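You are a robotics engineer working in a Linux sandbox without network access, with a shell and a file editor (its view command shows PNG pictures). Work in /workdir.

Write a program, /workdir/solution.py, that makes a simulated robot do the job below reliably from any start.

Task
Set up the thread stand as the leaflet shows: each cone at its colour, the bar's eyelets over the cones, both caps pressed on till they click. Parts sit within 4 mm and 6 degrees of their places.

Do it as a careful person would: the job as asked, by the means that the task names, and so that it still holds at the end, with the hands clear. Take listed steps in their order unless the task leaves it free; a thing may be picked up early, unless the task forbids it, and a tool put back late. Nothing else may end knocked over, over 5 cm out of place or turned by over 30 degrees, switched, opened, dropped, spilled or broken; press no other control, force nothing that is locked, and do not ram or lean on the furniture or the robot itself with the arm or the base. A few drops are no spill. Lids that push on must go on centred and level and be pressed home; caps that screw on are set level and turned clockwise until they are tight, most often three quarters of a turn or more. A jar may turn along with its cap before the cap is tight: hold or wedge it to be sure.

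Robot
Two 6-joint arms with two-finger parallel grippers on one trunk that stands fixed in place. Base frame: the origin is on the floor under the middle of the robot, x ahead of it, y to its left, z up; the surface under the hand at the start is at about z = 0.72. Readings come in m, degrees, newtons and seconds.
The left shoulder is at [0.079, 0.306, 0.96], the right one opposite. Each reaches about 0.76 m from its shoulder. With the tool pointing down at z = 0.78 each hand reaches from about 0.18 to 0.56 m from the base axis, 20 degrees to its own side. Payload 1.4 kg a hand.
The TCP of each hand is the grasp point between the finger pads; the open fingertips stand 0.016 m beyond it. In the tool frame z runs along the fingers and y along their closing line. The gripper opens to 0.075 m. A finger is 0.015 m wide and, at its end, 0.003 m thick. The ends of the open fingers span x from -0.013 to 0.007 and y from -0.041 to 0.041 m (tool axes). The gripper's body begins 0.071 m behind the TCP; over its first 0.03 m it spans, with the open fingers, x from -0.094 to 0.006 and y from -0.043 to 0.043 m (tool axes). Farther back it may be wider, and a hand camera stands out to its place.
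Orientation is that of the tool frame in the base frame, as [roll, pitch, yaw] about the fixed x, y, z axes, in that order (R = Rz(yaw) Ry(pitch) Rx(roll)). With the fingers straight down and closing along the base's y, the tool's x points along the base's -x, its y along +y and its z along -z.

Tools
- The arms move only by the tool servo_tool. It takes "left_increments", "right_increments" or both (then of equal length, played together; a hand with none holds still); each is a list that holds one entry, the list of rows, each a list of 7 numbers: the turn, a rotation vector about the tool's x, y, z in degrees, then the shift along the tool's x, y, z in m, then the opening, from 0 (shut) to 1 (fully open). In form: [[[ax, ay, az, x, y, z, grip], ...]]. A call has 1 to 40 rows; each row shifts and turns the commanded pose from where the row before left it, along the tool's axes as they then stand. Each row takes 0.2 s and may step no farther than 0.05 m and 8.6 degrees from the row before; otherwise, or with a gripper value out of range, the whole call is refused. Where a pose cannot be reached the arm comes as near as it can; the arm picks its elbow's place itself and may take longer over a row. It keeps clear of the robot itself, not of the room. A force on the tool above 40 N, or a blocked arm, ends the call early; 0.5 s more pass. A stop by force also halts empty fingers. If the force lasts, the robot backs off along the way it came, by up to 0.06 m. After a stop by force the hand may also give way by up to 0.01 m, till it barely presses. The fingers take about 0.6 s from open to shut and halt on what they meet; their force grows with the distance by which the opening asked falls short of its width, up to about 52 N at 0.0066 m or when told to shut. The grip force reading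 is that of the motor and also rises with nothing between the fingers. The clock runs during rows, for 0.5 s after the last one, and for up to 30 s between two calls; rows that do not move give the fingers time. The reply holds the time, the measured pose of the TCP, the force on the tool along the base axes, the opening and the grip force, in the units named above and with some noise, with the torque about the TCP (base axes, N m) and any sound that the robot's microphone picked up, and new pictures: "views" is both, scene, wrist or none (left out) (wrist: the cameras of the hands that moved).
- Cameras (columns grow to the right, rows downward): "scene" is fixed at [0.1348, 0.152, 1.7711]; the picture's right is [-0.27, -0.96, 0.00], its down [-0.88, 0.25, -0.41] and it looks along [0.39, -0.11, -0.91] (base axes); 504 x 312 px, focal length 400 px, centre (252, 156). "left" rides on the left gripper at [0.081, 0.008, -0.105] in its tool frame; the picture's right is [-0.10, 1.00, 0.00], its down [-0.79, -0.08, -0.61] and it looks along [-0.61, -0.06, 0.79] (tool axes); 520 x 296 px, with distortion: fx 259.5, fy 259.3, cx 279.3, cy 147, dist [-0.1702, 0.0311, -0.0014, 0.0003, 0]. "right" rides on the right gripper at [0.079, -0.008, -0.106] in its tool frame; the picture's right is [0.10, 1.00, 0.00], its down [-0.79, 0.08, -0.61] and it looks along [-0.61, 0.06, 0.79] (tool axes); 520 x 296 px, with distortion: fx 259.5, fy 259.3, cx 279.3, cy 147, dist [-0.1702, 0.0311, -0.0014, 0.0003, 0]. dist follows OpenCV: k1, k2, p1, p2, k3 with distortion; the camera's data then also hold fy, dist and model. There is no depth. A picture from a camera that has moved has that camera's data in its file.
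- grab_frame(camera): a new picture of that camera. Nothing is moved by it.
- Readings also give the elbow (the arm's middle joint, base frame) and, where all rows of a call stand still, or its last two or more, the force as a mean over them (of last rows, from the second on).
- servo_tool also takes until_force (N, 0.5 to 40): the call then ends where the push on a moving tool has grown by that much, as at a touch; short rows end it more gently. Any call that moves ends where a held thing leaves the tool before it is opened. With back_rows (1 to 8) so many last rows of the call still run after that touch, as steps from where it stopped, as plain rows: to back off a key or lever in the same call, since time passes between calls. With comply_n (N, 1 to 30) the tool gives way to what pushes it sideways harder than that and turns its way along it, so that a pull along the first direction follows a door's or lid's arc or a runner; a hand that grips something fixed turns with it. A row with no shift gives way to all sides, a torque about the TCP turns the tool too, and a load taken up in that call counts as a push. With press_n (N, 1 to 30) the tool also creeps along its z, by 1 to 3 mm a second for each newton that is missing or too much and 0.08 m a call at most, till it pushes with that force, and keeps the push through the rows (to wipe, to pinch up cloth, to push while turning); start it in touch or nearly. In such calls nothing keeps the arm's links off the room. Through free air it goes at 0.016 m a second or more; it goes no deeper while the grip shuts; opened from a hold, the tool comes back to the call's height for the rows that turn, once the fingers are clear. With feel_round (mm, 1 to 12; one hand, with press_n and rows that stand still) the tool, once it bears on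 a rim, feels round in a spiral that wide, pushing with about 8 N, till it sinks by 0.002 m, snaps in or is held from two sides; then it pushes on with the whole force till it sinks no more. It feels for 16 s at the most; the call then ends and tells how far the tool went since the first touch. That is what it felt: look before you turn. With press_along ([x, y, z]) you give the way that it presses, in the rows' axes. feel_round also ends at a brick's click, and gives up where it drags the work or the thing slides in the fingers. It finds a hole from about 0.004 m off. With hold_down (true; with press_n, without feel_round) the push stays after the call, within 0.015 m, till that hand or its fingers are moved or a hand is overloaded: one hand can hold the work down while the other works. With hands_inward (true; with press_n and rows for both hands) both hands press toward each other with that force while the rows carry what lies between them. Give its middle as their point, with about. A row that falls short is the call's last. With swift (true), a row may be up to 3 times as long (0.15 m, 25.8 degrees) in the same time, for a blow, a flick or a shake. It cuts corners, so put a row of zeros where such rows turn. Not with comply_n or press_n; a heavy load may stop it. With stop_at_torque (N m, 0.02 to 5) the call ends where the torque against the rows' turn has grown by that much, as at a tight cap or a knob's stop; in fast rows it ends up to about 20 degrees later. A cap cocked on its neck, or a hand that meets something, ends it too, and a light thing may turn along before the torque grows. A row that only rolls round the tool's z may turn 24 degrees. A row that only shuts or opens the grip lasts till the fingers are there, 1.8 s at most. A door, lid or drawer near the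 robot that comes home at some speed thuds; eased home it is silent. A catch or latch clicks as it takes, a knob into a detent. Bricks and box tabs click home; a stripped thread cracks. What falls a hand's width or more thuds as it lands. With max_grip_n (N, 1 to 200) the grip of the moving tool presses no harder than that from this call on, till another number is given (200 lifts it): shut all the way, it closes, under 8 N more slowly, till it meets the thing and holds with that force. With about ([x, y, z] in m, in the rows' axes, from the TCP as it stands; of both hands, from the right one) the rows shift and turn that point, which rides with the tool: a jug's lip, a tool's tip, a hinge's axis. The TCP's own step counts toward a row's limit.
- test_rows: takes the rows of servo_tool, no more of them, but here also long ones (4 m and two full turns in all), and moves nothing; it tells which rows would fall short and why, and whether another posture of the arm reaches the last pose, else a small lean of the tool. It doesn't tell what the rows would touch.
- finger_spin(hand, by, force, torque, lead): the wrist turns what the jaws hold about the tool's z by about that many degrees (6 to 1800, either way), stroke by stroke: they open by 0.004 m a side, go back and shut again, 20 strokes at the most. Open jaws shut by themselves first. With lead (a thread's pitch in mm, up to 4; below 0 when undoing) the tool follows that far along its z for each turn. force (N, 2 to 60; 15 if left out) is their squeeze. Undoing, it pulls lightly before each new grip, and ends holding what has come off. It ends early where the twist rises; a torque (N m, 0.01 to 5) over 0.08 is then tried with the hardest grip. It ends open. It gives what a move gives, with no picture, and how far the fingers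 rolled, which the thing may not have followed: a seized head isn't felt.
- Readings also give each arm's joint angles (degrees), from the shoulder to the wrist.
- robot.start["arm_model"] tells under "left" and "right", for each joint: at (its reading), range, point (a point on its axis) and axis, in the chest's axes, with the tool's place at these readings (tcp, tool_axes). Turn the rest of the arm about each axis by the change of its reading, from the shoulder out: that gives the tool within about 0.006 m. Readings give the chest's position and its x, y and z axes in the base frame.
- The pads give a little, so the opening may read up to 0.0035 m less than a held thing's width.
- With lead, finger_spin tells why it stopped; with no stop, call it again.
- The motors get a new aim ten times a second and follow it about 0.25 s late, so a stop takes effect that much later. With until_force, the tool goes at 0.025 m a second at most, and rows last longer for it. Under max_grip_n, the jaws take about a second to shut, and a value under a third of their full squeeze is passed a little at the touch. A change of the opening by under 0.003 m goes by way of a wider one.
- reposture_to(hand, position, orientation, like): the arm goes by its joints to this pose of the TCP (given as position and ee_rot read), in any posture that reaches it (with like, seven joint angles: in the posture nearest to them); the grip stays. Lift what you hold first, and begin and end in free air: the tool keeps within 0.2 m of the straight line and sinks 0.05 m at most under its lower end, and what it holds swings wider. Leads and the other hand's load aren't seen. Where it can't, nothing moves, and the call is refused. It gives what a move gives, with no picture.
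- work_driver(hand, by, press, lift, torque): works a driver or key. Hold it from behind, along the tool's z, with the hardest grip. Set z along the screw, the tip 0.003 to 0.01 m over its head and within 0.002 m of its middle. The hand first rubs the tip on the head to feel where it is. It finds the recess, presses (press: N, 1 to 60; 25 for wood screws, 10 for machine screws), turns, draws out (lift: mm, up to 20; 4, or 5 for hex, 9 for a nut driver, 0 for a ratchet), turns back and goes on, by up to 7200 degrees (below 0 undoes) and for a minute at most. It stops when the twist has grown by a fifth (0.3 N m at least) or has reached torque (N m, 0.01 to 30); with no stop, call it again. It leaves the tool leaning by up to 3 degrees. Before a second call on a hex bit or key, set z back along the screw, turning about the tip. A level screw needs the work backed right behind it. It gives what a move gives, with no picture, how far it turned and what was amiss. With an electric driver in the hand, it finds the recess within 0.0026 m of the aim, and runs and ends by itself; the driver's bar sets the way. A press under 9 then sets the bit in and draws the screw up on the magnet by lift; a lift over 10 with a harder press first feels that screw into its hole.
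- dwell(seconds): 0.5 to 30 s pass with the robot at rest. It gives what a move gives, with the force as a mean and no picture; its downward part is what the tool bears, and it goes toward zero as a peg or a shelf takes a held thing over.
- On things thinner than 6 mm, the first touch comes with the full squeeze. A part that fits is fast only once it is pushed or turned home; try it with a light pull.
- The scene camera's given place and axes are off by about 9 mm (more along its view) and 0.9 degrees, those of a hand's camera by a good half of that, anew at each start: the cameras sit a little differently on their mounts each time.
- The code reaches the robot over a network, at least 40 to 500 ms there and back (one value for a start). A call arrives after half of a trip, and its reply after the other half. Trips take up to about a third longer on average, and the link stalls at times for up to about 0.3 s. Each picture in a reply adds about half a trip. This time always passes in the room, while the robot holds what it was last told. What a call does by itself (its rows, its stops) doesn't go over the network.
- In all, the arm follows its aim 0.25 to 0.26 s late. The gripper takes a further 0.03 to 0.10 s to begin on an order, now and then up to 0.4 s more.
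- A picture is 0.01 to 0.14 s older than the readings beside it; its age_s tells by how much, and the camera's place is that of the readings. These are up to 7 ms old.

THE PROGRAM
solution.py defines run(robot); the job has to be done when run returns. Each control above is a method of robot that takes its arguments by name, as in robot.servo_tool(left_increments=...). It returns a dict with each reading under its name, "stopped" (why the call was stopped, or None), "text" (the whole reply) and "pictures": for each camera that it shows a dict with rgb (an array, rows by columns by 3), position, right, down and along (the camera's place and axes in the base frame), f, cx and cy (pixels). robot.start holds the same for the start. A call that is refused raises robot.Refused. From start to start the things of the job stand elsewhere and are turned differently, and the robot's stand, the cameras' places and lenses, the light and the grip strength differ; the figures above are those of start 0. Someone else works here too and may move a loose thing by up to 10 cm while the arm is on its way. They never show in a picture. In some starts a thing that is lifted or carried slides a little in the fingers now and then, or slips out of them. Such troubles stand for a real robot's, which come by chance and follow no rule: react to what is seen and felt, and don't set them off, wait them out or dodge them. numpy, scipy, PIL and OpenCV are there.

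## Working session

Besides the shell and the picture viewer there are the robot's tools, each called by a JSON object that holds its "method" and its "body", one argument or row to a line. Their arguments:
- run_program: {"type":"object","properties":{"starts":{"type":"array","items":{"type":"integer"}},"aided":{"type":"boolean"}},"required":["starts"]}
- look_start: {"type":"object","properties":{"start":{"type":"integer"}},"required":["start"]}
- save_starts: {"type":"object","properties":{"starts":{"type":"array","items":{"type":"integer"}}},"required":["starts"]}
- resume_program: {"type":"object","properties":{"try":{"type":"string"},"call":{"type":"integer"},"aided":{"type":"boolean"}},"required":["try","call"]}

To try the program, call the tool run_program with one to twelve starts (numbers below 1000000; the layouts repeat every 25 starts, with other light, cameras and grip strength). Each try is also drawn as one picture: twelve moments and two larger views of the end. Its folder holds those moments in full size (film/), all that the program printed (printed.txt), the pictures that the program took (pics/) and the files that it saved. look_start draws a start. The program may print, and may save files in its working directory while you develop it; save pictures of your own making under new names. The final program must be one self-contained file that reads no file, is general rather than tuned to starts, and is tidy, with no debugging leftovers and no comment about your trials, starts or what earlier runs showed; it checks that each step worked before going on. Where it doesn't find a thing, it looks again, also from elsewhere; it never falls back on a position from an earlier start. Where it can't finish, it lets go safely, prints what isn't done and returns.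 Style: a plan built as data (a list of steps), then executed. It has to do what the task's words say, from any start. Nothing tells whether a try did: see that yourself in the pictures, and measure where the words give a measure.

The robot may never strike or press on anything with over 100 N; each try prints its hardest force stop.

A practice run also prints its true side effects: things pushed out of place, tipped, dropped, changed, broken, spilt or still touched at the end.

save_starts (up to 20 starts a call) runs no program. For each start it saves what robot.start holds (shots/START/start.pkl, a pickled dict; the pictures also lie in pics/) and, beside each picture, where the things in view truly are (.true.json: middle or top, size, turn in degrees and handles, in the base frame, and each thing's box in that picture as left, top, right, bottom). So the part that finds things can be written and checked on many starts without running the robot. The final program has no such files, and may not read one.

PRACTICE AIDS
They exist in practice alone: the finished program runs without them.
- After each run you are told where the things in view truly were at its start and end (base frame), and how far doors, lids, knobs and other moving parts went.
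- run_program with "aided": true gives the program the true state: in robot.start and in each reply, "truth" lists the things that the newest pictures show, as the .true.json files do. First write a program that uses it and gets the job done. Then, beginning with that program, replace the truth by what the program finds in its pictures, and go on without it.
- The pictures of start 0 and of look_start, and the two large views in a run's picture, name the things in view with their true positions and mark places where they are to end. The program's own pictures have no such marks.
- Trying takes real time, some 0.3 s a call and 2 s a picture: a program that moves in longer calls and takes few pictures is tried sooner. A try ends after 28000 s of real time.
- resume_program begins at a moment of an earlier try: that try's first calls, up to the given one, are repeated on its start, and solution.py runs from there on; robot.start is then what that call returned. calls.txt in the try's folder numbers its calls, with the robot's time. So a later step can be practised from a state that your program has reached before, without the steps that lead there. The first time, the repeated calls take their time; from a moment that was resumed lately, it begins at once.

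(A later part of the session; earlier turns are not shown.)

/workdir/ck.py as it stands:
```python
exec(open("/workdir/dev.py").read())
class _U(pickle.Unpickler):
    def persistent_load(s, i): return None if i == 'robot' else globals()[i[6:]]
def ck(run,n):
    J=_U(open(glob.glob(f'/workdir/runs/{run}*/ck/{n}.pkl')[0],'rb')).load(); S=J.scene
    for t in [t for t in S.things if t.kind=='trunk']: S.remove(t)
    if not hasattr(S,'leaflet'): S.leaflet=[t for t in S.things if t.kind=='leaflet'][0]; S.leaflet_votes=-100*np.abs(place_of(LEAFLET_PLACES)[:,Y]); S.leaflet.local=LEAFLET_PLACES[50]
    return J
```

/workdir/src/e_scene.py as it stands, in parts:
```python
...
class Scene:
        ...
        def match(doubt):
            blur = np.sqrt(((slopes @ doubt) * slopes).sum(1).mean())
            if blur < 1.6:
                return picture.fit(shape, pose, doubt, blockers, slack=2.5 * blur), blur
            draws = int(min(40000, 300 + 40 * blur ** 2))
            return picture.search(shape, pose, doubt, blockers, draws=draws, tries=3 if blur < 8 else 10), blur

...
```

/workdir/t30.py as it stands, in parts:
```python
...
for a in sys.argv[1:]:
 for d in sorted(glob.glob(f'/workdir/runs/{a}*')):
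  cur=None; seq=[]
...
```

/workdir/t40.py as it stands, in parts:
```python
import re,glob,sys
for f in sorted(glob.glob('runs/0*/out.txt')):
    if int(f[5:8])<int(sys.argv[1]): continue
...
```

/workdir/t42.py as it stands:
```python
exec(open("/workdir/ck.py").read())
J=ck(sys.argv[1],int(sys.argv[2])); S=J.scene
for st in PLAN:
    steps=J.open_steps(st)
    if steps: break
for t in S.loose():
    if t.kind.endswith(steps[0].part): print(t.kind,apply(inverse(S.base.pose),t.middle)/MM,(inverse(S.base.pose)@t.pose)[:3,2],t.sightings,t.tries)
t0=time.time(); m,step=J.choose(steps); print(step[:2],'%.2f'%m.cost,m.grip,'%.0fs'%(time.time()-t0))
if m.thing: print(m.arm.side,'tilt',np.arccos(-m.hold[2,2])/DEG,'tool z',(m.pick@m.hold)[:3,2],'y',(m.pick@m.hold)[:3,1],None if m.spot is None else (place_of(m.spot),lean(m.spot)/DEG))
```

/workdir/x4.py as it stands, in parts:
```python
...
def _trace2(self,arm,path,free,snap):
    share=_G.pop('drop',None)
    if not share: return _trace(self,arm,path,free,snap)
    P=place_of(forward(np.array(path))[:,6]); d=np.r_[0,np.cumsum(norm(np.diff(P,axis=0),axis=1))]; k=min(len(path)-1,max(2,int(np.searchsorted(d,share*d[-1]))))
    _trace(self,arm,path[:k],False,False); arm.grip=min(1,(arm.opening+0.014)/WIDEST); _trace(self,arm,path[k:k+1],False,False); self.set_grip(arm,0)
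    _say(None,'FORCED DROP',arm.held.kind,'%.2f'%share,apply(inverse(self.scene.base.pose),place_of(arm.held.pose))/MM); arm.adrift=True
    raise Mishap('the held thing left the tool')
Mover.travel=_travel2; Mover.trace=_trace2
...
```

{"method": "run_program", "body": {
  "starts": [101,102,105,106,107,109,110,111,103,104,108,100]
}}

```text
start 101: the program ran to its end; ended at 984 s after 269 calls; force stops 0; side effects: none; picture: runs/025_start101/film.png
truly, at the start (base frame, m): cone pad middle [0.314, -0.283, 0.724], turned -165.0 degrees; cone holder middle [0.61, -0.313, 0.735], turned -153.0 degrees; thread cone middle [0.489, 0.179, 0.767], turned 3.0 degrees; cone pad middle [0.317, -0.376, 0.724], turned 67.0 degrees; cone holder middle [0.641, -0.376, 0.735], turned -126.0 degrees; thread cone middle [0.35, 0.283, 0.767], turned -146.0 degrees; cone pad middle [0.482, -0.297, 0.724], turned -25.0 degrees; cone holder middle [0.49, -0.229, 0.735], turned -144.0 degrees; thread cone middle [0.353, 0.197, 0.767], turned 22.0 degrees; cone pad middle [0.4, -0.43, 0.724], turned 18.0 degrees; cone holder middle [0.485, -0.375, 0.735], turned 111.0 degrees; thread cone middle [0.497, 0.289, 0.767], turned 177.0 degrees; mast middle [0.582, 0.309, 0.817], turned 3.0 degrees; mast middle [0.586, 0.238, 0.817], turned 3.0 degrees; guide bar middle [0.343, 0.024, 0.726], turned -91.0 degrees; mast cap middle [0.413, -0.351, 0.728], turned -166.0 degrees
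truly, at the end (base frame, m): cone pad middle [0.457, 0.008, 0.738], turned -130.0 degrees; thread cone middle [0.457, 0.084, 0.789], turned -156.0 degrees; cone pad middle [0.456, -0.067, 0.738], turned 114.0 degrees; thread cone middle [0.456, 0.007, 0.789], turned -178.0 degrees; cone pad middle [0.457, 0.082, 0.738], turned 19.0 degrees; thread cone middle [0.457, -0.068, 0.789], turned -10.0 degrees; cone pad middle [0.457, -0.143, 0.738], turned 59.0 degrees; thread cone middle [0.457, -0.144, 0.789], turned 147.0 degrees; mast middle [0.513, -0.105, 0.827], turned -40.0 degrees; mast middle [0.513, 0.045, 0.827], turned -21.0 degrees; guide bar middle [0.493, -0.02, 0.77], turned -90.0 degrees; mast cap middle [0.413, -0.351, 0.728], turned -166.0 degrees; mast cap middle [0.484, -0.452, 0.728], turned -3.0 degrees; iron heat dial middle [0.439, 0.52, 0.94], turned to 0.0 degrees (shut 0.0, open 270.0); iron middle [0.424, 0.519, 0.936], turned 0.0 degrees; mast block middle [0.583, 0.272, 0.738], turned -87.0 degrees
truly, parts that move: iron heat dial turns from 0 (shut) to 270 (open) degrees: 0 at the start, 0 to 0 on the way, 0 at the end
STUCK no bar is in sight and in reach
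Stopped, as no bar is in sight and in reach. Not done: bar 1, cap 1, cap 2.

start 102: the program ran to its end; ended at 705 s after 174 calls; force stops 0; side effects: none; picture: runs/025_start102/film.png
truly, at the start (base frame, m): cone pad middle [0.425, -0.199, 0.724], turned -139.0 degrees; cone holder middle [0.651, -0.293, 0.735], turned -144.0 degrees; thread cone middle [0.491, 0.273, 0.767], turned 1.0 degrees; cone pad middle [0.361, -0.329, 0.724], turned 29.0 degrees; cone holder middle [0.55, -0.347, 0.735], turned -19.0 degrees; thread cone middle [0.405, 0.323, 0.767], turned 53.0 degrees; cone pad middle [0.576, -0.423, 0.724], turned -63.0 degrees; cone holder middle [0.495, -0.194, 0.735], turned 93.0 degrees; thread cone middle [0.384, 0.202, 0.767], turned 138.0 degrees; cone pad middle [0.454, -0.31, 0.724], turned -11.0 degrees; cone holder middle [0.687, -0.235, 0.735], turned -23.0 degrees; thread cone middle [0.49, 0.386, 0.767], turned -3.0 degrees; mast middle [0.678, 0.366, 0.817], turned -11.0 degrees; mast middle [0.664, 0.296, 0.817], turned -11.0 degrees; guide bar middle [0.379, 0.012, 0.726], turned -90.0 degrees; mast cap middle [0.374, -0.446, 0.728], turned 54.0 degrees
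truly, at the end (base frame, m): cone pad middle [0.506, 0.057, 0.738], turned -108.0 degrees; cone holder middle [0.507, -0.018, 0.757], turned -123.0 degrees; thread cone middle [0.491, 0.273, 0.767], turned 1.0 degrees; cone pad middle [0.506, -0.093, 0.738], turned -44.0 degrees; cone holder middle [0.506, 0.132, 0.757], turned 37.0 degrees; thread cone middle [0.405, 0.323, 0.767], turned 53.0 degrees; cone pad middle [0.506, -0.018, 0.738], turned -17.0 degrees; cone holder middle [0.506, 0.057, 0.757], turned 117.0 degrees; thread cone middle [0.362, 0.114, 0.747], turned -70.0 degrees; cone pad middle [0.506, 0.132, 0.738], turned 50.0 degrees; thread cone middle [0.506, -0.093, 0.789], turned -54.0 degrees; mast middle [0.678, 0.366, 0.817], turned -11.0 degrees; mast middle [0.664, 0.296, 0.817], turned -11.0 degrees; guide bar middle [0.378, 0.012, 0.726], turned -90.0 degrees; mast cap middle [0.374, -0.446, 0.728], turned 54.0 degrees; mast cap middle [0.459, -0.388, 0.728], turned -109.0 degrees
ENDED BY ValueError('list.remove(x): x not in list')

start 105: the program ran to its end; ended at 861 s after 207 calls; force stops 0; side effects: none; picture: runs/025_start105/film.png
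truly, at the start (base frame, m): cone pad middle [0.319, -0.173, 0.724], turned -112.0 degrees; cone holder middle [0.311, -0.37, 0.735], turned -88.0 degrees; thread cone middle [0.496, 0.228, 0.767], turned 55.0 degrees; cone pad middle [0.624, -0.395, 0.724], turned -172.0 degrees; cone holder middle [0.669, -0.252, 0.735], turned 20.0 degrees; thread cone middle [0.363, 0.341, 0.767], turned 4.0 degrees; cone pad middle [0.398, -0.196, 0.724], turned -176.0 degrees; cone holder middle [0.464, -0.236, 0.735], turned -171.0 degrees; thread cone middle [0.362, 0.222, 0.767], turned -57.0 degrees; cone pad middle [0.538, -0.297, 0.724], turned -19.0 degrees; cone holder middle [0.472, -0.312, 0.735], turned -99.0 degrees; thread cone middle [0.511, 0.318, 0.767], turned -18.0 degrees; mast middle [0.637, 0.367, 0.817], turned -6.0 degrees; mast middle [0.629, 0.296, 0.817], turned -6.0 degrees; guide bar middle [0.346, 0.022, 0.726], turned -95.0 degrees; mast cap middle [0.295, -0.329, 0.728], turned -80.0 degrees
truly, at the end (base frame, m): cone pad middle [0.457, -0.017, 0.738], turned -102.0 degrees; thread cone middle [0.458, 0.133, 0.789], turned 41.0 degrees; cone pad middle [0.457, -0.093, 0.738], turned -135.0 degrees; thread cone middle [0.458, 0.058, 0.789], turned -34.0 degrees; cone pad middle [0.456, 0.133, 0.738], turned -145.0 degrees; thread cone middle [0.456, -0.018, 0.789], turned -81.0 degrees; cone pad middle [0.457, 0.058, 0.738], turned 23.0 degrees; thread cone middle [0.457, -0.092, 0.789], turned -65.0 degrees; mast middle [0.513, 0.095, 0.827], turned -37.0 degrees; mast middle [0.585, 0.003, 0.803], turned -41.0 degrees; guide bar middle [0.346, 0.022, 0.726], turned -95.0 degrees; mast cap middle [0.295, -0.329, 0.728], turned -80.0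 degrees; mast cap middle [0.466, -0.174, 0.728], turned 65.0 degrees; iron heat dial middle [0.439, 0.57, 0.94], turned to 0.0 degrees (shut 0.0, open 270.0); iron middle [0.424, 0.569, 0.936], turned 0.0 degrees; mast block middle [0.632, 0.332, 0.738], turned -96.0 degrees
truly, parts that move: iron heat dial turns from 0 (shut) to 270 (open) degrees: 0 at the start, 0 to 0 on the way, 0 at the end
STUCK no mast is in sight and in reach
Stopped, as no mast is in sight and in reach. Not done: mast 2, bar 1, cap 1, cap 2.

start 106: the program ran to its end; ended at 1466 s after 292 calls; force stops 0; side effects: none; picture: runs/025_start106/film.png
truly, at the start (base frame, m): cone pad middle [0.464, -0.506, 0.724], turned 75.0 degrees; cone holder middle [0.542, -0.403, 0.735], turned 105.0 degrees; thread cone middle [0.475, 0.226, 0.767], turned 172.0 degrees; cone pad middle [0.504, -0.257, 0.724], turned 21.0 degrees; cone holder middle [0.606, -0.383, 0.735], turned 147.0 degrees; thread cone middle [0.428, 0.297, 0.767], turned -180.0 degrees; cone pad middle [0.616, -0.31, 0.724], turned 167.0 degrees; cone holder middle [0.709, -0.345, 0.735], turned -96.0 degrees; thread cone middle [0.394, 0.199, 0.767], turned -177.0 degrees; cone pad middle [0.448, -0.35, 0.724], turned 97.0 degrees; cone holder middle [0.369, -0.431, 0.735], turned -104.0 degrees; thread cone middle [0.556, 0.307, 0.767], turned -97.0 degrees; mast middle [0.682, 0.308, 0.817], turned 6.0 degrees; mast middle [0.69, 0.236, 0.817], turned 6.0 degrees; guide bar middle [0.375, -0.035, 0.726], turned -87.0 degrees; mast cap middle [0.407, -0.241, 0.728], turned -10.0 degrees
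truly, at the end (base frame, m): cone pad middle [0.507, -0.142, 0.738], turned -179.0 degrees; thread cone middle [0.507, 0.083, 0.789], turned 156.0 degrees; cone pad middle [0.507, -0.068, 0.738], turned 42.0 degrees; thread cone middle [0.506, 0.008, 0.789], turned 142.0 degrees; cone pad middle [0.507, 0.008, 0.738], turned -157.0 degrees; thread cone middle [0.507, -0.068, 0.789], turned 161.0 degrees; cone pad middle [0.507, 0.082, 0.738], turned 147.0 degrees; thread cone middle [0.507, -0.143, 0.789], turned -122.0 degrees; mast middle [0.563, 0.045, 0.827], turned -23.0 degrees; mast middle [0.707, 0.162, 0.73], turned 130.0 degrees; guide bar middle [0.371, -0.035, 0.726], turned -89.0 degrees; mast cap middle [0.407, -0.241, 0.728], turned -10.0 degrees; mast cap middle [0.657, -0.465, 0.728], turned 98.0 degrees; iron heat dial middle [0.489, 0.52, 0.94], turned to 0.0 degrees (shut 0.0, open 270.0); iron middle [0.474, 0.519, 0.936], turned 0.0 degrees
truly, parts that move: iron heat dial turns from 0 (shut) to 270 (open) degrees: 0 at the start, 0 to 0 on the way, 0 at the end
STUCK no mast is in sight and in reach
Stopped, as no mast is in sight and in reach. Not done: mast 2, bar 1, cap 1, cap 2.

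start 107: the program ran to its end; ended at 916 s after 252 calls; force stops 0; side effects: none; picture: runs/025_start107/film.png
truly, at the start (base frame, m): cone pad middle [0.547, -0.334, 0.724], turned -106.0 degrees; cone holder middle [0.486, -0.344, 0.735], turned 1.0 degrees; thread cone middle [0.542, 0.261, 0.767], turned -87.0 degrees; cone pad middle [0.421, -0.175, 0.724], turned -2.0 degrees; cone holder middle [0.746, -0.235, 0.735], turned 117.0 degrees; thread cone middle [0.34, 0.344, 0.767], turned -34.0 degrees; cone pad middle [0.53, -0.178, 0.724], turned -13.0 degrees; cone holder middle [0.677, -0.292, 0.735], turned 18.0 degrees; thread cone middle [0.419, 0.258, 0.767], turned -129.0 degrees; cone pad middle [0.668, -0.364, 0.724], turned -72.0 degrees; cone holder middle [0.406, -0.292, 0.735], turned 18.0 degrees; thread cone middle [0.556, 0.361, 0.767], turned 154.0 degrees; mast middle [0.659, 0.353, 0.817], turned -6.0 degrees; mast middle [0.652, 0.281, 0.817], turned -6.0 degrees; guide bar middle [0.389, 0.038, 0.726], turned -84.0 degrees; mast cap middle [0.481, -0.245, 0.728], turned -48.0 degrees
truly, at the end (base frame, m): cone pad middle [0.506, 0.058, 0.738], turned -63.0 degrees; thread cone middle [0.508, 0.133, 0.789], turned -103.0 degrees; cone pad middle [0.507, -0.018, 0.738], turned 11.0 degrees; thread cone middle [0.509, 0.057, 0.789], turned -29.0 degrees; cone pad middle [0.507, -0.093, 0.738], turned -2.0 degrees; thread cone middle [0.508, -0.019, 0.789], turned -159.0 degrees; cone pad middle [0.506, 0.132, 0.738], turned -14.0 degrees; thread cone middle [0.506, -0.093, 0.789], turned 105.0 degrees; mast middle [0.563, 0.095, 0.827], turned -31.0 degrees; mast middle [0.594, 0.17, 0.727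], turned -178.0 degrees; guide bar middle [0.389, 0.038, 0.726], turned -84.0 degrees; mast cap middle [0.481, -0.245, 0.728], turned -48.0 degrees; mast cap middle [0.542, -0.268, 0.728], turned -178.0 degrees; thread stand base middle [0.522, 0.02, 0.761], turned -90.0 degrees; thread stand leaflet middle [0.699, 0.017, 0.853], turned -91.0 degrees; iron heat dial middle [0.489, 0.57, 0.94], turned to 0.0 degrees (shut 0.0, open 270.0)
truly, parts that move: iron heat dial turns from 0 (shut) to 270 (open) degrees: 0 at the start, 0 to 0 on the way, 0 at the end
ENDED BY ValueError('list.remove(x): x not in list')

start 109: the program ran to its end; ended at 1045 s after 287 calls; force stops 0; side effects: none; picture: runs/025_start109/film.png
truly, at the start (base frame, m): cone pad middle [0.535, -0.139, 0.724], turned -65.0 degrees; cone holder middle [0.486, -0.331, 0.735], turned -167.0 degrees; thread cone middle [0.436, 0.327, 0.767], turned 113.0 degrees; cone pad middle [0.543, -0.399, 0.724], turned -49.0 degrees; cone holder middle [0.79, -0.354, 0.735], turned -28.0 degrees; thread cone middle [0.458, 0.432, 0.767], turned 102.0 degrees; cone pad middle [0.708, -0.249, 0.724], turned 44.0 degrees; cone holder middle [0.456, -0.141, 0.735], turned -168.0 degrees; thread cone middle [0.457, 0.245, 0.767], turned 115.0 degrees; cone pad middle [0.455, -0.253, 0.724], turned 3.0 degrees; cone holder middle [0.465, -0.394, 0.735], turned 22.0 degrees; thread cone middle [0.635, 0.387, 0.767], turned -130.0 degrees; mast middle [0.759, 0.42, 0.817], turned -25.0 degrees; mast middle [0.729, 0.355, 0.817], turned -25.0 degrees; guide bar middle [0.444, 0.07, 0.726], turned -90.0 degrees; mast cap middle [0.394, -0.354, 0.728], turned 66.0 degrees
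truly, at the end (base frame, m): cone pad middle [0.558, 0.182, 0.738], turned -27.0 degrees; thread cone middle [0.557, 0.184, 0.789], turned 94.0 degrees; cone pad middle [0.557, 0.032, 0.738], turned 49.0 degrees; cone holder middle [0.82, -0.36, 0.735], turned 25.0 degrees; thread cone middle [0.558, 0.109, 0.789], turned 62.0 degrees; cone pad middle [0.557, 0.108, 0.738], turned 60.0 degrees; thread cone middle [0.558, 0.032, 0.789], turned 95.0 degrees; cone pad middle [0.557, -0.042, 0.738], turned 16.0 degrees; thread cone middle [0.635, 0.387, 0.767], turned -130.0 degrees; mast middle [0.613, -0.005, 0.827], turned -57.0 degrees; mast middle [0.613, 0.145, 0.827], turned -50.0 degrees; guide bar middle [0.588, 0.069, 0.905], turned -90.0 degrees; mast cap middle [0.613, -0.005, 0.92], turned 133.0 degrees; mast cap middle [0.613, 0.145, 0.92], turned -76.0 degrees; iron middle [0.524, 0.619, 0.936], turned 0.0 degrees
STUCK no holder is in sight and in reach

start 110: the program did not end by itself; ended at 632 s after 184 calls; force stops 1, the hardest at 40 N; side effects: none; picture: runs/025_start110/film.png
truly, at the start (base frame, m): cone pad middle [0.395, -0.313, 0.724], turned -9.0 degrees; cone holder middle [0.478, -0.312, 0.735], turned -158.0 degrees; thread cone middle [0.436, 0.316, 0.767], turned 180.0 degrees; cone pad middle [0.325, -0.149, 0.724], turned -32.0 degrees; cone holder middle [0.415, -0.208, 0.735], turned 101.0 degrees; thread cone middle [0.36, 0.351, 0.767], turned 92.0 degrees; cone pad middle [0.566, -0.311, 0.724], turned 59.0 degrees; cone holder middle [0.478, -0.212, 0.735], turned 81.0 degrees; thread cone middle [0.327, 0.264, 0.767], turned -110.0 degrees; cone pad middle [0.423, -0.44, 0.724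], turned 90.0 degrees; cone holder middle [0.273, -0.426, 0.735], turned -151.0 degrees; thread cone middle [0.44, 0.395, 0.767], turned 79.0 degrees; mast middle [0.597, 0.354, 0.817], turned -10.0 degrees; mast middle [0.585, 0.283, 0.817], turned -10.0 degrees; guide bar middle [0.348, 0.041, 0.726], turned -95.0 degrees; mast cap middle [0.361, -0.379, 0.728], turned -180.0 degrees
truly, at the end (base frame, m): cone pad middle [0.457, 0.132, 0.738], turned 51.0 degrees; thread cone middle [0.456, 0.133, 0.789], turned 155.0 degrees; cone pad middle [0.456, -0.017, 0.738], turned -23.0 degrees; cone holder middle [0.457, 0.057, 0.757], turned 129.0 degrees; thread cone middle [0.32, 0.101, 0.743], turned 84.0 degrees; cone pad middle [0.456, 0.057, 0.738], turned 103.0 degrees; thread cone middle [0.458, -0.018, 0.789], turned -141.0 degrees; cone pad middle [0.457, -0.092, 0.738], turned 173.0 degrees; thread cone middle [0.458, -0.093, 0.789], turned 20.0 degrees; mast middle [0.597, 0.354, 0.817], turned -10.0 degrees; mast middle [0.585, 0.283, 0.817], turned -10.0 degrees; guide bar middle [0.348, 0.041, 0.726], turned -95.0 degrees; mast cap middle [0.361, -0.379, 0.728], turned -180.0 degrees; mast cap middle [0.573, -0.408, 0.728], turned 94.0 degrees; thread stand base middle [0.472, 0.02, 0.761], turned -90.0 degrees; thread stand leaflet middle [0.644, 0.02, 0.853], turned -90.0 degrees

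start 111: the program ran to its end; ended at 729 s after 196 calls; force stops 0; side effects: none; picture: runs/025_start111/film.png
truly, at the start (base frame, m): cone pad middle [0.373, -0.188, 0.724], turned -7.0 degrees; cone holder middle [0.512, -0.164, 0.735], turned 166.0 degrees; thread cone middle [0.486, 0.24, 0.767], turned 134.0 degrees; cone pad middle [0.368, -0.286, 0.724], turned 140.0 degrees; cone holder middle [0.453, -0.425, 0.735], turned 145.0 degrees; thread cone middle [0.37, 0.401, 0.767], turned 109.0 degrees; cone pad middle [0.537, -0.258, 0.724], turned -7.0 degrees; cone holder middle [0.69, -0.3, 0.735], turned 143.0 degrees; thread cone middle [0.399, 0.285, 0.767], turned -79.0 degrees; cone pad middle [0.529, -0.404, 0.724], turned 52.0 degrees; cone holder middle [0.626, -0.331, 0.735], turned -58.0 degrees; thread cone middle [0.529, 0.332, 0.767], turned 130.0 degrees; mast middle [0.692, 0.379, 0.817], turned 2.0 degrees; mast middle [0.695, 0.307, 0.817], turned 2.0 degrees; guide bar middle [0.392, -0.014, 0.726], turned -86.0 degrees; mast cap middle [0.398, -0.39, 0.728], turned 113.0 degrees
truly, at the end (base frame, m): cone pad middle [0.508, -0.017, 0.738], turned 6.0 degrees; thread cone middle [0.506, 0.131, 0.789], turned 122.0 degrees; cone pad middle [0.507, 0.058, 0.738], turned 177.0 degrees; thread cone middle [0.507, 0.056, 0.789], turned 62.0 degrees; cone pad middle [0.508, -0.093, 0.738], turned 35.0 degrees; thread cone middle [0.507, -0.019, 0.789], turned -112.0 degrees; cone pad middle [0.508, 0.133, 0.738], turned 126.0 degrees; thread cone middle [0.508, -0.093, 0.789], turned 93.0 degrees; mast middle [0.563, 0.095, 0.827], turned -28.0 degrees; mast middle [0.586, 0.061, 0.727], turned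 180.0 degrees; guide bar middle [0.392, -0.014, 0.726], turned -86.0 degrees; mast cap middle [0.398, -0.39, 0.728], turned 113.0 degrees; mast cap middle [0.459, -0.242, 0.728], turned 24.0 degrees; iron heat dial middle [0.489, 0.57, 0.94], turned to 0.0 degrees (shut 0.0, open 270.0); iron middle [0.474, 0.569, 0.936], turned 0.0 degrees
truly, parts that move: iron heat dial turns from 0 (shut) to 270 (open) degrees: 0 at the start, 0 to 0 on the way, 0 at the end
STUCK no mast is in sight and in reach
Stopped, as no mast is in sight and in reach. Not done: mast 2, bar 1, cap 1, cap 2.

start 103: the program ran to its end; ended at 917 s after 224 calls; force stops 0; side effects: none; picture: runs/025_start103/film.png
truly, at the start (base frame, m): cone pad middle [0.405, -0.292, 0.724], turned 64.0 degrees; cone holder middle [0.618, -0.358, 0.735], turned 74.0 degrees; thread cone middle [0.434, 0.232, 0.767], turned 143.0 degrees; cone pad middle [0.695, -0.28, 0.724], turned -108.0 degrees; cone holder middle [0.341, -0.149, 0.735], turned 100.0 degrees; thread cone middle [0.351, 0.298, 0.767], turned 102.0 degrees; cone pad middle [0.445, -0.4, 0.724], turned 120.0 degrees; cone holder middle [0.487, -0.23, 0.735], turned 75.0 degrees; thread cone middle [0.351, 0.2, 0.767], turned 71.0 degrees; cone pad middle [0.543, -0.307, 0.724], turned -4.0 degrees; cone holder middle [0.349, -0.384, 0.735], turned -4.0 degrees; thread cone middle [0.483, 0.378, 0.767], turned 124.0 degrees; mast middle [0.596, 0.376, 0.817], turned 10.0 degrees; mast middle [0.608, 0.305, 0.817], turned 10.0 degrees; guide bar middle [0.335, 0.013, 0.726], turned -89.0 degrees; mast cap middle [0.335, -0.208, 0.728], turned -149.0 degrees
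truly, at the end (base frame, m): cone pad middle [0.456, 0.132, 0.738], turned 120.0 degrees; thread cone middle [0.458, 0.132, 0.789], turned 130.0 degrees; cone pad middle [0.457, -0.092, 0.738], turned -79.0 degrees; thread cone middle [0.457, 0.058, 0.789], turned 71.0 degrees; cone pad middle [0.457, -0.017, 0.738], turned 176.0 degrees; thread cone middle [0.456, -0.018, 0.789], turned 51.0 degrees; cone pad middle [0.456, 0.057, 0.738], turned 68.0 degrees; thread cone middle [0.458, -0.092, 0.789], turned 68.0 degrees; mast middle [0.513, 0.095, 0.827], turned -23.0 degrees; mast middle [0.536, 0.162, 0.727], turned -180.0 degrees; guide bar middle [0.335, 0.013, 0.726], turned -89.0 degrees; mast cap middle [0.335, -0.208, 0.728], turned -149.0 degrees; mast cap middle [0.423, -0.216, 0.728], turned 142.0 degrees; thread stand base middle [0.472, 0.02, 0.761], turned -90.0 degrees; thread stand leaflet middle [0.65, 0.021, 0.853], turned -89.0 degrees; mast block middle [0.602, 0.341, 0.738], turned -80.0 degrees
ENDED BY ValueError('list.remove(x): x not in list')

start 104: the program ran to its end; ended at 1110 s after 262 calls; force stops 0; side effects: none; picture: runs/025_start104/film.png
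truly, at the start (base frame, m): cone pad middle [0.379, -0.178, 0.724], turned 11.0 degrees; cone holder middle [0.584, -0.249, 0.735], turned 173.0 degrees; thread cone middle [0.496, 0.245, 0.767], turned 80.0 degrees; cone pad middle [0.366, -0.276, 0.724], turned 57.0 degrees; cone holder middle [0.52, -0.345, 0.735], turned -89.0 degrees; thread cone middle [0.466, 0.324, 0.767], turned 12.0 degrees; cone pad middle [0.466, -0.414, 0.724], turned 161.0 degrees; cone holder middle [0.363, -0.348, 0.735], turned 79.0 degrees; thread cone middle [0.377, 0.246, 0.767], turned -77.0 degrees; cone pad middle [0.684, -0.257, 0.724], turned 156.0 degrees; cone holder middle [0.511, -0.238, 0.735], turned -73.0 degrees; thread cone middle [0.51, 0.394, 0.767], turned 90.0 degrees; mast middle [0.61, 0.363, 0.817], turned -3.0 degrees; mast middle [0.606, 0.291, 0.817], turned -3.0 degrees; guide bar middle [0.399, -0.005, 0.726], turned -84.0 degrees; mast cap middle [0.538, -0.394, 0.728], turned -146.0 degrees
truly, at the end (base frame, m): cone pad middle [0.506, 0.058, 0.738], turned 29.0 degrees; thread cone middle [0.506, 0.134, 0.789], turned 67.0 degrees; cone pad middle [0.507, -0.018, 0.738], turned 86.0 degrees; thread cone middle [0.507, 0.056, 0.789], turned -21.0 degrees; cone pad middle [0.506, 0.132, 0.738], turned -130.0 degrees; thread cone middle [0.507, -0.018, 0.789], turned -102.0 degrees; cone pad middle [0.506, -0.093, 0.738], turned 169.0 degrees; thread cone middle [0.508, -0.092, 0.789], turned -161.0 degrees; mast middle [0.563, -0.055, 0.827], turned -47.0 degrees; mast middle [0.563, 0.095, 0.827], turned -25.0 degrees; guide bar middle [0.538, 0.02, 0.905], turned -90.0 degrees; mast cap middle [0.563, 0.095, 0.92], turned -96.0 degrees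; mast cap middle [0.543, -0.066, 0.742], turned 66.0 degrees; iron heat dial middle [0.489, 0.57, 0.94], turned to 0.0 degrees (shut 0.0, open 270.0); iron middle [0.474, 0.569, 0.936], turned 0.0 degrees; mast block middle [0.608, 0.328, 0.738], turned -93.0 degrees
truly, parts that move: iron heat dial turns from 0 (shut) to 270 (open) degrees: 0 at the start, 0 to 0 on the way, 0 at the end
STUCK no cap is in sight and in reach
Stopped, as no cap is in sight and in reach. Not done: cap 2.

start 108: the program ran to its end; ended at 812 s after 216 calls; force stops 0; side effects: none; picture: runs/025_start108/film.png
truly, at the start (base frame, m): cone pad middle [0.672, -0.464, 0.724], turned -23.0 degrees; cone holder middle [0.637, -0.305, 0.735], turned -46.0 degrees; thread cone middle [0.501, 0.271, 0.767], turned -15.0 degrees; cone pad middle [0.384, -0.47, 0.724], turned 161.0 degrees; cone holder middle [0.307, -0.35, 0.735], turned 117.0 degrees; thread cone middle [0.393, 0.228, 0.767], turned 4.0 degrees; cone pad middle [0.453, -0.276, 0.724], turned 166.0 degrees; cone holder middle [0.377, -0.383, 0.735], turned -132.0 degrees; thread cone middle [0.313, 0.208, 0.767], turned -80.0 degrees; cone pad middle [0.691, -0.382, 0.724], turned 67.0 degrees; cone holder middle [0.549, -0.319, 0.735], turned -58.0 degrees; thread cone middle [0.369, 0.301, 0.767], turned 2.0 degrees; mast middle [0.635, 0.304, 0.817], turned -16.0 degrees; mast middle [0.615, 0.235, 0.817], turned -16.0 degrees; guide bar middle [0.34, -0.12, 0.726], turned -88.0 degrees; mast cap middle [0.375, -0.335, 0.728], turned 62.0 degrees
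truly, at the end (base frame, m): cone pad middle [0.458, 0.008, 0.738], turned 52.0 degrees; thread cone middle [0.457, 0.084, 0.789], turned -38.0 degrees; cone pad middle [0.457, -0.142, 0.738], turned -151.0 degrees; thread cone middle [0.457, 0.006, 0.789], turned -20.0 degrees; cone pad middle [0.457, 0.082, 0.738], turned -152.0 degrees; thread cone middle [0.458, -0.068, 0.789], turned -86.0 degrees; cone pad middle [0.456, -0.068, 0.738], turned 94.0 degrees; thread cone middle [0.456, -0.144, 0.789], turned -37.0 degrees; mast middle [0.513, 0.045, 0.827], turned -47.0 degrees; mast middle [0.587, 0.171, 0.803], turned -38.0 degrees; guide bar middle [0.34, -0.12, 0.726], turned -88.0 degrees; mast cap middle [0.375, -0.335, 0.728], turned 62.0 degrees; mast cap middle [0.458, -0.383, 0.728], turned 175.0 degrees; iron heat dial middle [0.439, 0.52, 0.94], turned to 0.0 degrees (shut 0.0, open 270.0); iron middle [0.424, 0.519, 0.936], turned 0.0 degrees; thread stand leaflet middle [0.651, -0.029, 0.853], turned -89.0 degrees
truly, parts that move: iron heat dial turns from 0 (shut) to 270 (open) degrees: 0 at the start, 0 to 0 on the way, 0 at the end
ENDED BY ValueError('list.remove(x): x not in list')

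start 100: the program ran to its end; ended at 864 s after 219 calls; force stops 0; side effects: none; picture: runs/025_start100/film.png
truly, at the start (base frame, m): cone pad middle [0.54, -0.237, 0.724], turned 31.0 degrees; cone holder middle [0.47, -0.268, 0.735], turned 163.0 degrees; thread cone middle [0.498, 0.286, 0.767], turned 118.0 degrees; cone pad middle [0.445, -0.421, 0.724], turned 57.0 degrees; cone holder middle [0.391, -0.107, 0.735], turned 99.0 degrees; thread cone middle [0.357, 0.369, 0.767], turned 132.0 degrees; cone pad middle [0.35, -0.355, 0.724], turned -176.0 degrees; cone holder middle [0.54, -0.43, 0.735], turned -156.0 degrees; thread cone middle [0.401, 0.282, 0.767], turned -85.0 degrees; cone pad middle [0.689, -0.33, 0.724], turned 105.0 degrees; cone holder middle [0.52, -0.317, 0.735], turned -89.0 degrees; thread cone middle [0.515, 0.418, 0.767], turned 159.0 degrees; mast middle [0.622, 0.364, 0.817], turned -7.0 degrees; mast middle [0.614, 0.292, 0.817], turned -7.0 degrees; guide bar middle [0.389, 0.1, 0.726], turned -82.0 degrees; mast cap middle [0.36, -0.231, 0.728], turned 17.0 degrees
truly, at the end (base frame, m): cone pad middle [0.507, 0.133, 0.738], turned 77.0 degrees; thread cone middle [0.506, 0.132, 0.789], turned 99.0 degrees; cone pad middle [0.507, -0.093, 0.738], turned 98.0 degrees; thread cone middle [0.506, 0.057, 0.789], turned 89.0 degrees; cone pad middle [0.507, 0.057, 0.738], turned -127.0 degrees; thread cone middle [0.507, -0.018, 0.789], turned -119.0 degrees; cone pad middle [0.508, -0.017, 0.738], turned 132.0 degrees; thread cone middle [0.508, -0.093, 0.789], turned 102.0 degrees; mast middle [0.563, 0.095, 0.827], turned -35.0 degrees; mast middle [0.569, 0.028, 0.741], turned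 22.0 degrees; guide bar middle [0.389, 0.1, 0.726], turned -82.0 degrees; mast cap middle [0.36, -0.231, 0.728], turned 17.0 degrees; mast cap middle [0.599, -0.333, 0.728], turned -11.0 degrees; iron heat dial middle [0.489, 0.57, 0.94], turned to 0.0 degrees (shut 0.0, open 270.0); iron middle [0.474, 0.569, 0.936], turned 0.0 degrees; mast block middle [0.617, 0.329, 0.738], turned -96.0 degrees
truly, parts that move: iron heat dial turns from 0 (shut) to 270 (open) degrees: 0 at the start, 0 to 0 on the way, 0 at the end
STUCK no mast is in sight and in reach
Stopped, as no mast is in sight and in reach. Not done: mast 2, bar 1, cap 1, cap 2.
```

```bash
cd /workdir && cat > sd.py <<'E'
# sd.py RUN: what followed each forced drop
import sys,glob,re
for a in sys.argv[1:]:
  for d in sorted(glob.glob(f'/workdir/runs/{a}*')):
    print('#####',d.split('/')[-1]); on=None; out=[]
    for l in open(d+'/out.txt').read().split('\n'):
        w=l.split(' ',2)
        if len(w)<2: continue
        if 'FORCED' in l: on=1; out.append('\n'+l); continue
        if w[1]=='seated' and on: out.append('ok'); continue
        if not on: continue
        l=re.sub(r'np\.(float|int)64|array','',l); l=re.sub(r'(\.\d\d)\d+',r'\1',l); l=re.sub(' +',' ',l)
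        if w[1]=='==':
            m=re.match(r"(\d+) == \('(\w+)', (\d)\) (\S+).* (right|left) (\(.*\)) cost (\S+) tilt (\d+) (.*)",l)
            odd=m[4]!='direct' or not l.endswith(('lean 0','lean 1','lean 2'))
            out.append(f"{m[1]}:{m[2]}{m[3]}"+(f" {m[5][0]} {'' if m[4]=='direct' else 'RELAY '}{m[6]} c{m[7]} t{m[8]} {m[9]}" if odd else ''))
        elif w[1] in('look','view'): out.append(w[1][0])
        elif w[1]=='found': out.append(f"{w[0]} found {w[2].split()[0]}")
        elif w[1]=='seek': out.append(f"{w[0]} seek")
        elif w[1] in('MISHAP','STUCK','STOPPED','REFUSED') and 'left the tool' not in l or 'Error' in l: out.append('{'+l[:70]+'}')
    print(re.sub(r'(?<=[lv]) (?=[lv]\b)','',' '.join(out)))
E
python sd.py 025; grep -A22 Traceback runs/025_start102/out.txt | grep -v '\^\|~' | tail -12; tail -5 runs/025_start110/out.txt; tail -5 runs/025_start110/printed.txt
```

```text
##### 025_start100

73 FORCED DROP holder 0.19 [-74.76 -65.5   45.84] 75:holder0 ok 88:holder1 ok 100:holder2 ok 110:holder3 r RELAY (0, 0, 17) c2.14 t120 [ 0.4 -0.07 0.74] lean 120 {112 MISHAP the holder is not where it was} 112:holder3 ok 122:cone3 ok 133:cone2 ok 144:cone1 ok 155:cone0 ok 167:mast0 
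174 FORCED DROP mast 0.82 [69.63 91.25 72.54] 176 seek lll 182 found True 182:mast0 ok 205 seek llllll 214 found True 214:mast1 l (0, 0, 145) c1.56 t68 [0.57 0.03 0.74] lean 90 {218 MISHAP the mast is not where it was} {218 STUCK no mast is in sight and in reach}
##### 025_start101

69 FORCED DROP holder 0.65 [ 68.6  -22.65  78.64] 71:holder2 r RELAY (0, 0, 17) c2.34 t75 [ 0.52 -0.09 0.75] lean 60 81:holder0 ok 93:holder1 ok 105:holder2 ok 118:holder3 r (0, 0, 17) c0.36 t57 [ 0.32 -0.17 0.73] lean 92 ok 128:cone3 ok 140:cone2 ok 150:cone1 ok 160:cone0 
167 FORCED DROP blue cone 0.93 [  3.22 120.25  99.63] 169 seek lll 175 found True 175:cone0 l (0, 0, 60) c0.59 t52 [0.45 0.15 0.75] lean 96 ok 186:mast0 ok 199:mast1 ok 212:bar0 
220 FORCED DROP bar 0.98 [ 53.07   4.78 219.65] 222 seek lllvvvvvvvvvvvllvvvvvv 247 found False 247 seek vvvvvvvvvvvllvvvvvv 268 found False {268 STUCK no bar is in sight and in reach}
##### 025_start102

44 FORCED DROP pad 0.85 [-38.05 -63.17 102.53] 46:pad3 {50 MISHAP the fingers did not get round the pad} 50:pad2 {54 MISHAP the fingers missed the pad} 56:pad3 ok 66:pad2 ok 78:holder0 ok 91:holder1 ok 102:holder2 
109 FORCED DROP holder 0.73 [ 31.56 -91.02  91.72] 111:holder3 r RELAY (0, 0, 7) c4.63 t145 [ 0.55 -0.1 0.76] lean 130 {116 MISHAP the holder is not where it was} 116:holder2 ok 126:holder3 ok 137:cone3 ok 148:cone2 
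156 FORCED DROP white cone 0.63 [-45.78  32.64  87.84] 158 seek lllllllvll {ValueError: list.remove(x): x not in list}
##### 025_start103

23 FORCED DROP pad 0.30 [  62.65 -246.56   64.58] 25 seek ll 30 found True 30:pad0 ok 42:pad1 ok 53:pad2 ok 63:pad3 ok 73:holder0 ok 85:holder1 ok 95:holder2 ok 106:holder3 ok 117:cone3 ok 128:cone2 ok 138:cone1 ok 151:cone0 ok 163:mast0 
170 FORCED DROP mast 0.40 [100.04 211.85  77.83] 172 seek llllll 183 found True 183:mast0 r RELAY (0, 0, 50) c3.32 t100 [ 0.53 -0.17 0.74] lean 90 {186 MISHAP the mast is not where it was} 186 seek lllllll 195 found True 195:mast0 l (0, 0, 148) c1.74 t65 [0.44 0.17 0.69] lean 69 {198 MISHAP the mast is not where it was} 198:mast0 l RELAY (0, 0, 50) c3.12 t95 [0.37 0.03 0.77] lean 112 {200 MISHAP the mast is not where it was} 200:mast0 ok 212 seek lllllvll {ValueError: list.remove(x): x not in list}
##### 025_start104

111 FORCED DROP red cone 0.47 [ 47.64 108.11 103.97] 113 seek lll 119 found True 119:cone2 ok 130:cone1 ok 140:cone0 ok 150:cone3 l RELAY (0, 0, 60) c3.43 t85 [0.52 0.18 0.75] lean 96 158:cone3 l (0, 0, 60) c0.71 t52 [0.37 0.16 0.75] lean 96 ok 172:mast0 ok 185:mast1 ok 201:bar0 ok 212:cap0 
219 FORCED DROP cap 0.70 [ 49.2  -51.59 220.24] 221 seek llllllllvvvll 238 found True 238:cap0 ok 251 seek llllllll 261 found True {261 STUCK no cap is in sight and in reach}
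##### 025_start105

128 FORCED DROP brown cone 0.49 [-28.79 154.77  96.47] 130 seek ll 135 found True 135:cone1 ok 145:cone0 ok 155:mast0 ok 165:mast1 
172 FORCED DROP mast 0.90 [ 72.14 -44.66  72.35] 174 seek lllllllvllllll 201 found True 201 seek llll 206 found True {206 STUCK no mast is in sight and in reach}
##### 025_start106

63 FORCED DROP holder 0.54 [  56.26 -124.61   73.72] 65 seek ll 70 found True 70:holder0 ok 81:holder1 ok 91:holder2 ok 101:holder3 ok 113:cone3 ok 126:cone2 ok 142:cone1 ok 155:cone0 ok 165:mast0 
172 FORCED DROP mast 0.43 [120.39 201.65  99.71] 174 seek llllllllllll 193 found False 193:mast0 ok 206 seek vvvvvvllllvvvvvll 229 found True 229:mast1 r RELAY (0, 0, 110) c4.04 t90 [ 0.47 -0.15 0.73] lean 86 {232 MISHAP the mast is not where it was} 232 seek lllllvvvvvllvll 251 found True 251:mast1 l (0, 0, 145) c0.99 t90 [0.31 0.2 0.73] lean 90 {254 MISHAP the mast is not where it was} 254 seek lllvvvvvvll 267 found True 267:mast1 l (0, 0, 145) c1.70 t90 [0.31 0.21 0.73] lean 90 {270 MISHAP the mast is not where it was} 270 seek lllvvvvvvllllllll 291 found False {291 STUCK no mast is in sight and in reach}
##### 025_start107

98 FORCED DROP holder 0.77 [  29.73 -174.92   77.46] 100 seek ll 105 found True 105:holder3 ok 115:cone3 ok 126:cone2 ok 138:cone1 
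145 FORCED DROP brown cone 0.22 [-103.74  271.55   55.97] 147:cone1 l (0, 0, 60) c0.58 t15 [0.4 0.31 0.73] lean 19 {152 MISHAP the brown cone is not where it was} 152 seek ll 155 found True 155:cone1 ok 165:cone0 ok 175:mast0 
182 FORCED DROP mast 0.29 [ 90.48 222.16  74.48] 184 seek lllll 193 found True 193:mast0 l (0, 0, 148) c1.42 t63 [ 0.58 -0.03 0.75] lean 90 {198 MISHAP the fingers missed the mast} 200:mast0 l (0, 0, 148) c1.78 t55 [0.58 0.02 0.75] lean 89 {207 MISHAP the fingers missed the mast} 209:mast0 l (0, 0, 148) c2.73 t75 [0.58 0.02 0.75] lean 89 {213 MISHAP the mast is not where it was} 213 seek llll 220 found True 220:mast1 l RELAY (0, 0, 50) c3.72 t80 [0.58 0.06 0.74] lean 90 {225 MISHAP the fingers missed the mast} 227:mast0 ok 238 seek lll 241 found True 241:mast1 r RELAY (0, 0, 50) c5.73 t115 [ 0.59 -0.15 0.74] lean 90 {244 MISHAP the mast is not where it was} 244 seek lllll {ValueError: list.remove(x): x not in list}
##### 025_start108

109 FORCED DROP red cone 0.35 [ 11.04 212.67 123.79] 111 seek ll 116 found True 116:cone3 ok 127:cone2 ok 138:cone1 ok 148:cone0 ok 158:mast0 
167 FORCED DROP mast 0.56 [ 97.19 170.53  76.03] 169 seek llll 176 found True 176:mast0 ok 192:mast1 l (0, 0, 148) c0.51 t50 [0.56 0.17 0.71] lean 8 {194 MISHAP the mast is not where it was} 194 seek lllll 201 found True 201:mast1 r RELAY (0, 0, 80) c4.44 t65 [ 0.54 -0.04 0.74] lean 90 {204 MISHAP the way to the mast is not free} 204:mast1 r (0, 0, 145) c2.06 t50 [ 0.53 -0.04 0.74] lean 90 {206 MISHAP the fingers did not get round the mast} 206 seek llllll {ValueError: list.remove(x): x not in list}
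##### 025_start109

36 FORCED DROP pad 0.79 [-53.71  -6.97 102.53] 38 seek ll 44 found True 44:pad1 ok 57:pad2 ok 69:pad3 r (0, 0, 7.8) c2.14 t45 [0.48 0.05 0.73] lean 25 {72 MISHAP the pad is not where it was} 72 seek ll 76 found True 76:pad3 r (0, 0, 7.8) c1.52 t57 [0.48 0.04 0.73] lean 25 {78 MISHAP the pad is not where it was} 78 seek ll 82 found True 82:pad3 l (0, 0, 7.8) c1.65 t35 [0.48 0.04 0.73] lean 25 ok 97:holder0 ok 107:holder1 ok 125:holder2 ok 136:holder3 r RELAY (0, 0, 22) c1.50 t60 [ 0.78 -0.36 0.72] lean 0 141:holder3 r RELAY (0, 0, 22) c1.74 t60 [ 0.78 -0.36 0.72] lean 0 {144 MISHAP the way to the holder is not free} 144 seek ll 147 found True {147 STUCK no holder is in sight and in reach} 147:cone2 ok 157:cone1 ok 168:cone0 ok 178:mast0 
186 FORCED DROP mast 1.00 [60.56 77.87 65.74] {200 STOPPED stopped in row 6 (left hand): the arm was blocked; the com} ok 214:mast1 ok 227:bar0 ok 237:cap0 
245 FORCED DROP cap 0.33 [ -85.39 -177.86  164.42] 247 seek lllllll 258 found True 258:cap0 ok 271:cap1 ok
##### 025_start110

68 FORCED DROP holder 0.58 [51.12 -5.23 89.71] 70 seek lll 78 found True 78:holder0 {85 MISHAP the fingers did not get round the holder} 85:holder3 ok 97:holder0 ok 109:holder1 ok 121:holder2 ok 133:cone3 ok 146:cone2 ok 158:cone1 
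165 FORCED DROP brown cone 0.89 [-32.42  61.13 107.6 ] 167 seek llll 174 found True 174:cone0 ok
##### 025_start111

49 FORCED DROP pad 0.58 [ -61.76 -120.39   86.1 ] 51:pad3 r (0, 0, 7.8) c1.42 t15 [ 0.44 -0.12 0.74] lean 31 ok 65:pad2 ok 75:holder0 ok 87:holder1 ok 98:holder2 ok 108:holder3 ok 120:cone3 ok 131:cone2 ok 141:cone1 ok 151:cone0 ok 161:mast0 
168 FORCED DROP mast 0.83 [ 74.44 119.27  69.54] 170 seek lll 176 found True 176:mast0 ok 187 seek lllll 195 found True {195 STUCK no mast is in sight and in reach}
    self.do_stage(stage)
  File "solution.py", line 2283, in _do2
    try: _do(self,stage)
  File "solution.py", line 2171, in do_stage
    self.advance(steps)
  File "solution.py", line 2143, in advance
    return self.seek(missed[0])
  File "solution.py", line 1801, in seek
    self.tour(views, found)
  File "solution.py", line 1758, in tour
    if enough():
  File "solution.py", line 1793, in found
181 held True [ 0.01 -0.   -0.08  0.01  0.11  0.  ]
181 engage [ -0.75  -1.78 -10.14]
182 lower [-0.97  0.99  0.26]
184 seated True [-0.56 -0.38 -0.93 -0.08  0.31  0.  ]
184 CHECKPOINT t=632 real=1400
```

```bash
cd /workdir && cat /sys/fs/cgroup/memory.max /sys/fs/cgroup/memory.peak /sys/fs/cgroup/memory.events 2>/dev/null; free -m; cat runs/025_start110/printed.txt | tail -5; tail -3 runs/025_start110/calls.txt; grep -n -i "stop" runs/025_start110/out.txt runs/025_start110/calls.txt | head; sed -n '/^136 /,/^147 STUCK/p' runs/025_start109/out.txt | cut -c1-220; ls runs/025_start110
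```

```text
               total        used        free      shared  buff/cache   available
Mem:            3984         332        3249          13         632        3652
Swap:              0           0           0
182 628.2 s servo_tool
183 629.2 s servo_tool
184 631.6 s servo_tool
runs/025_start110/out.txt:58:59 STOPPED stopped in row 1 (right hand): the force on the tool passed its limit at 40 N (the readings are from after the stop); the commanded pose is now the measured one
runs/025_start110/out.txt:59:59 MISHAP stopped in row 1 (right hand): the force on the tool passed its limit at 40 N (the readings are from after the stop); the commanded pose is now the measured one
136 seated True [-0.21  0.01 -0.73  0.13  0.32 -0.  ]
136 CHECKPOINT t=490 real=1147
136 == ('holder', 3) ('relay', array([ 0.74, -0.35,  0.72]), np.float64(0.07749663491833766)) right (0, 0, 22) cost 1.50 tilt 60 [ 0.78 -0.36  0.72] lean 0
138 grasp off [0.19 0.61 0.97] strain 0.0
139 STOPPED stopped in row 2 (right hand): the held thing left the tool; the commanded pose is now the measured one
139 MISHAP stopped in row 2 (right hand): the held thing left the tool; the commanded pose is now the measured one
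141    misses [('holder', 0.28, 94, 1.9, 1.0)]
141 CHECKPOINT t=537 real=1306
141 == ('holder', 3) ('relay', array([ 0.74, -0.35,  0.72]), np.float64(0.10729833319701358)) right (0, 0, 22) cost 1.74 tilt 60 [ 0.78 -0.36  0.72] lean 0
144 MISHAP the way to the holder is not free
144 CHECKPOINT t=574 real=1441
144 seek holder [ 0.81 -0.36  0.73]
145 look at [ 0.81 -0.36  0.74] right 0 [ 0.57 -0.34  0.86]
146 look at [ 0.81 -0.36  0.73] right -30 [ 0.61 -0.31  0.79]
147 found True [(array([ 0.81, -0.36,  0.74]), np.float64(0.01938714366608002), np.int64(2))]
147 CHECKPOINT t=618 real=1635
147 STUCK no holder is in sight and in reach
calls.txt
ck
film
film.png
out.txt
pics
printed.txt
solution.py
```

```bash
cd /workdir && /usr/bin/time -v python t42.py 025_start110 184 2>&1 | egrep -v "^\s+(Page|Swap|File|Sock|Sig|Vol|Invol|Aver|Major|Minor|Exit|Percent|Command)"
```

```text
bash: line 134: /usr/bin/time: No such file or directory
```

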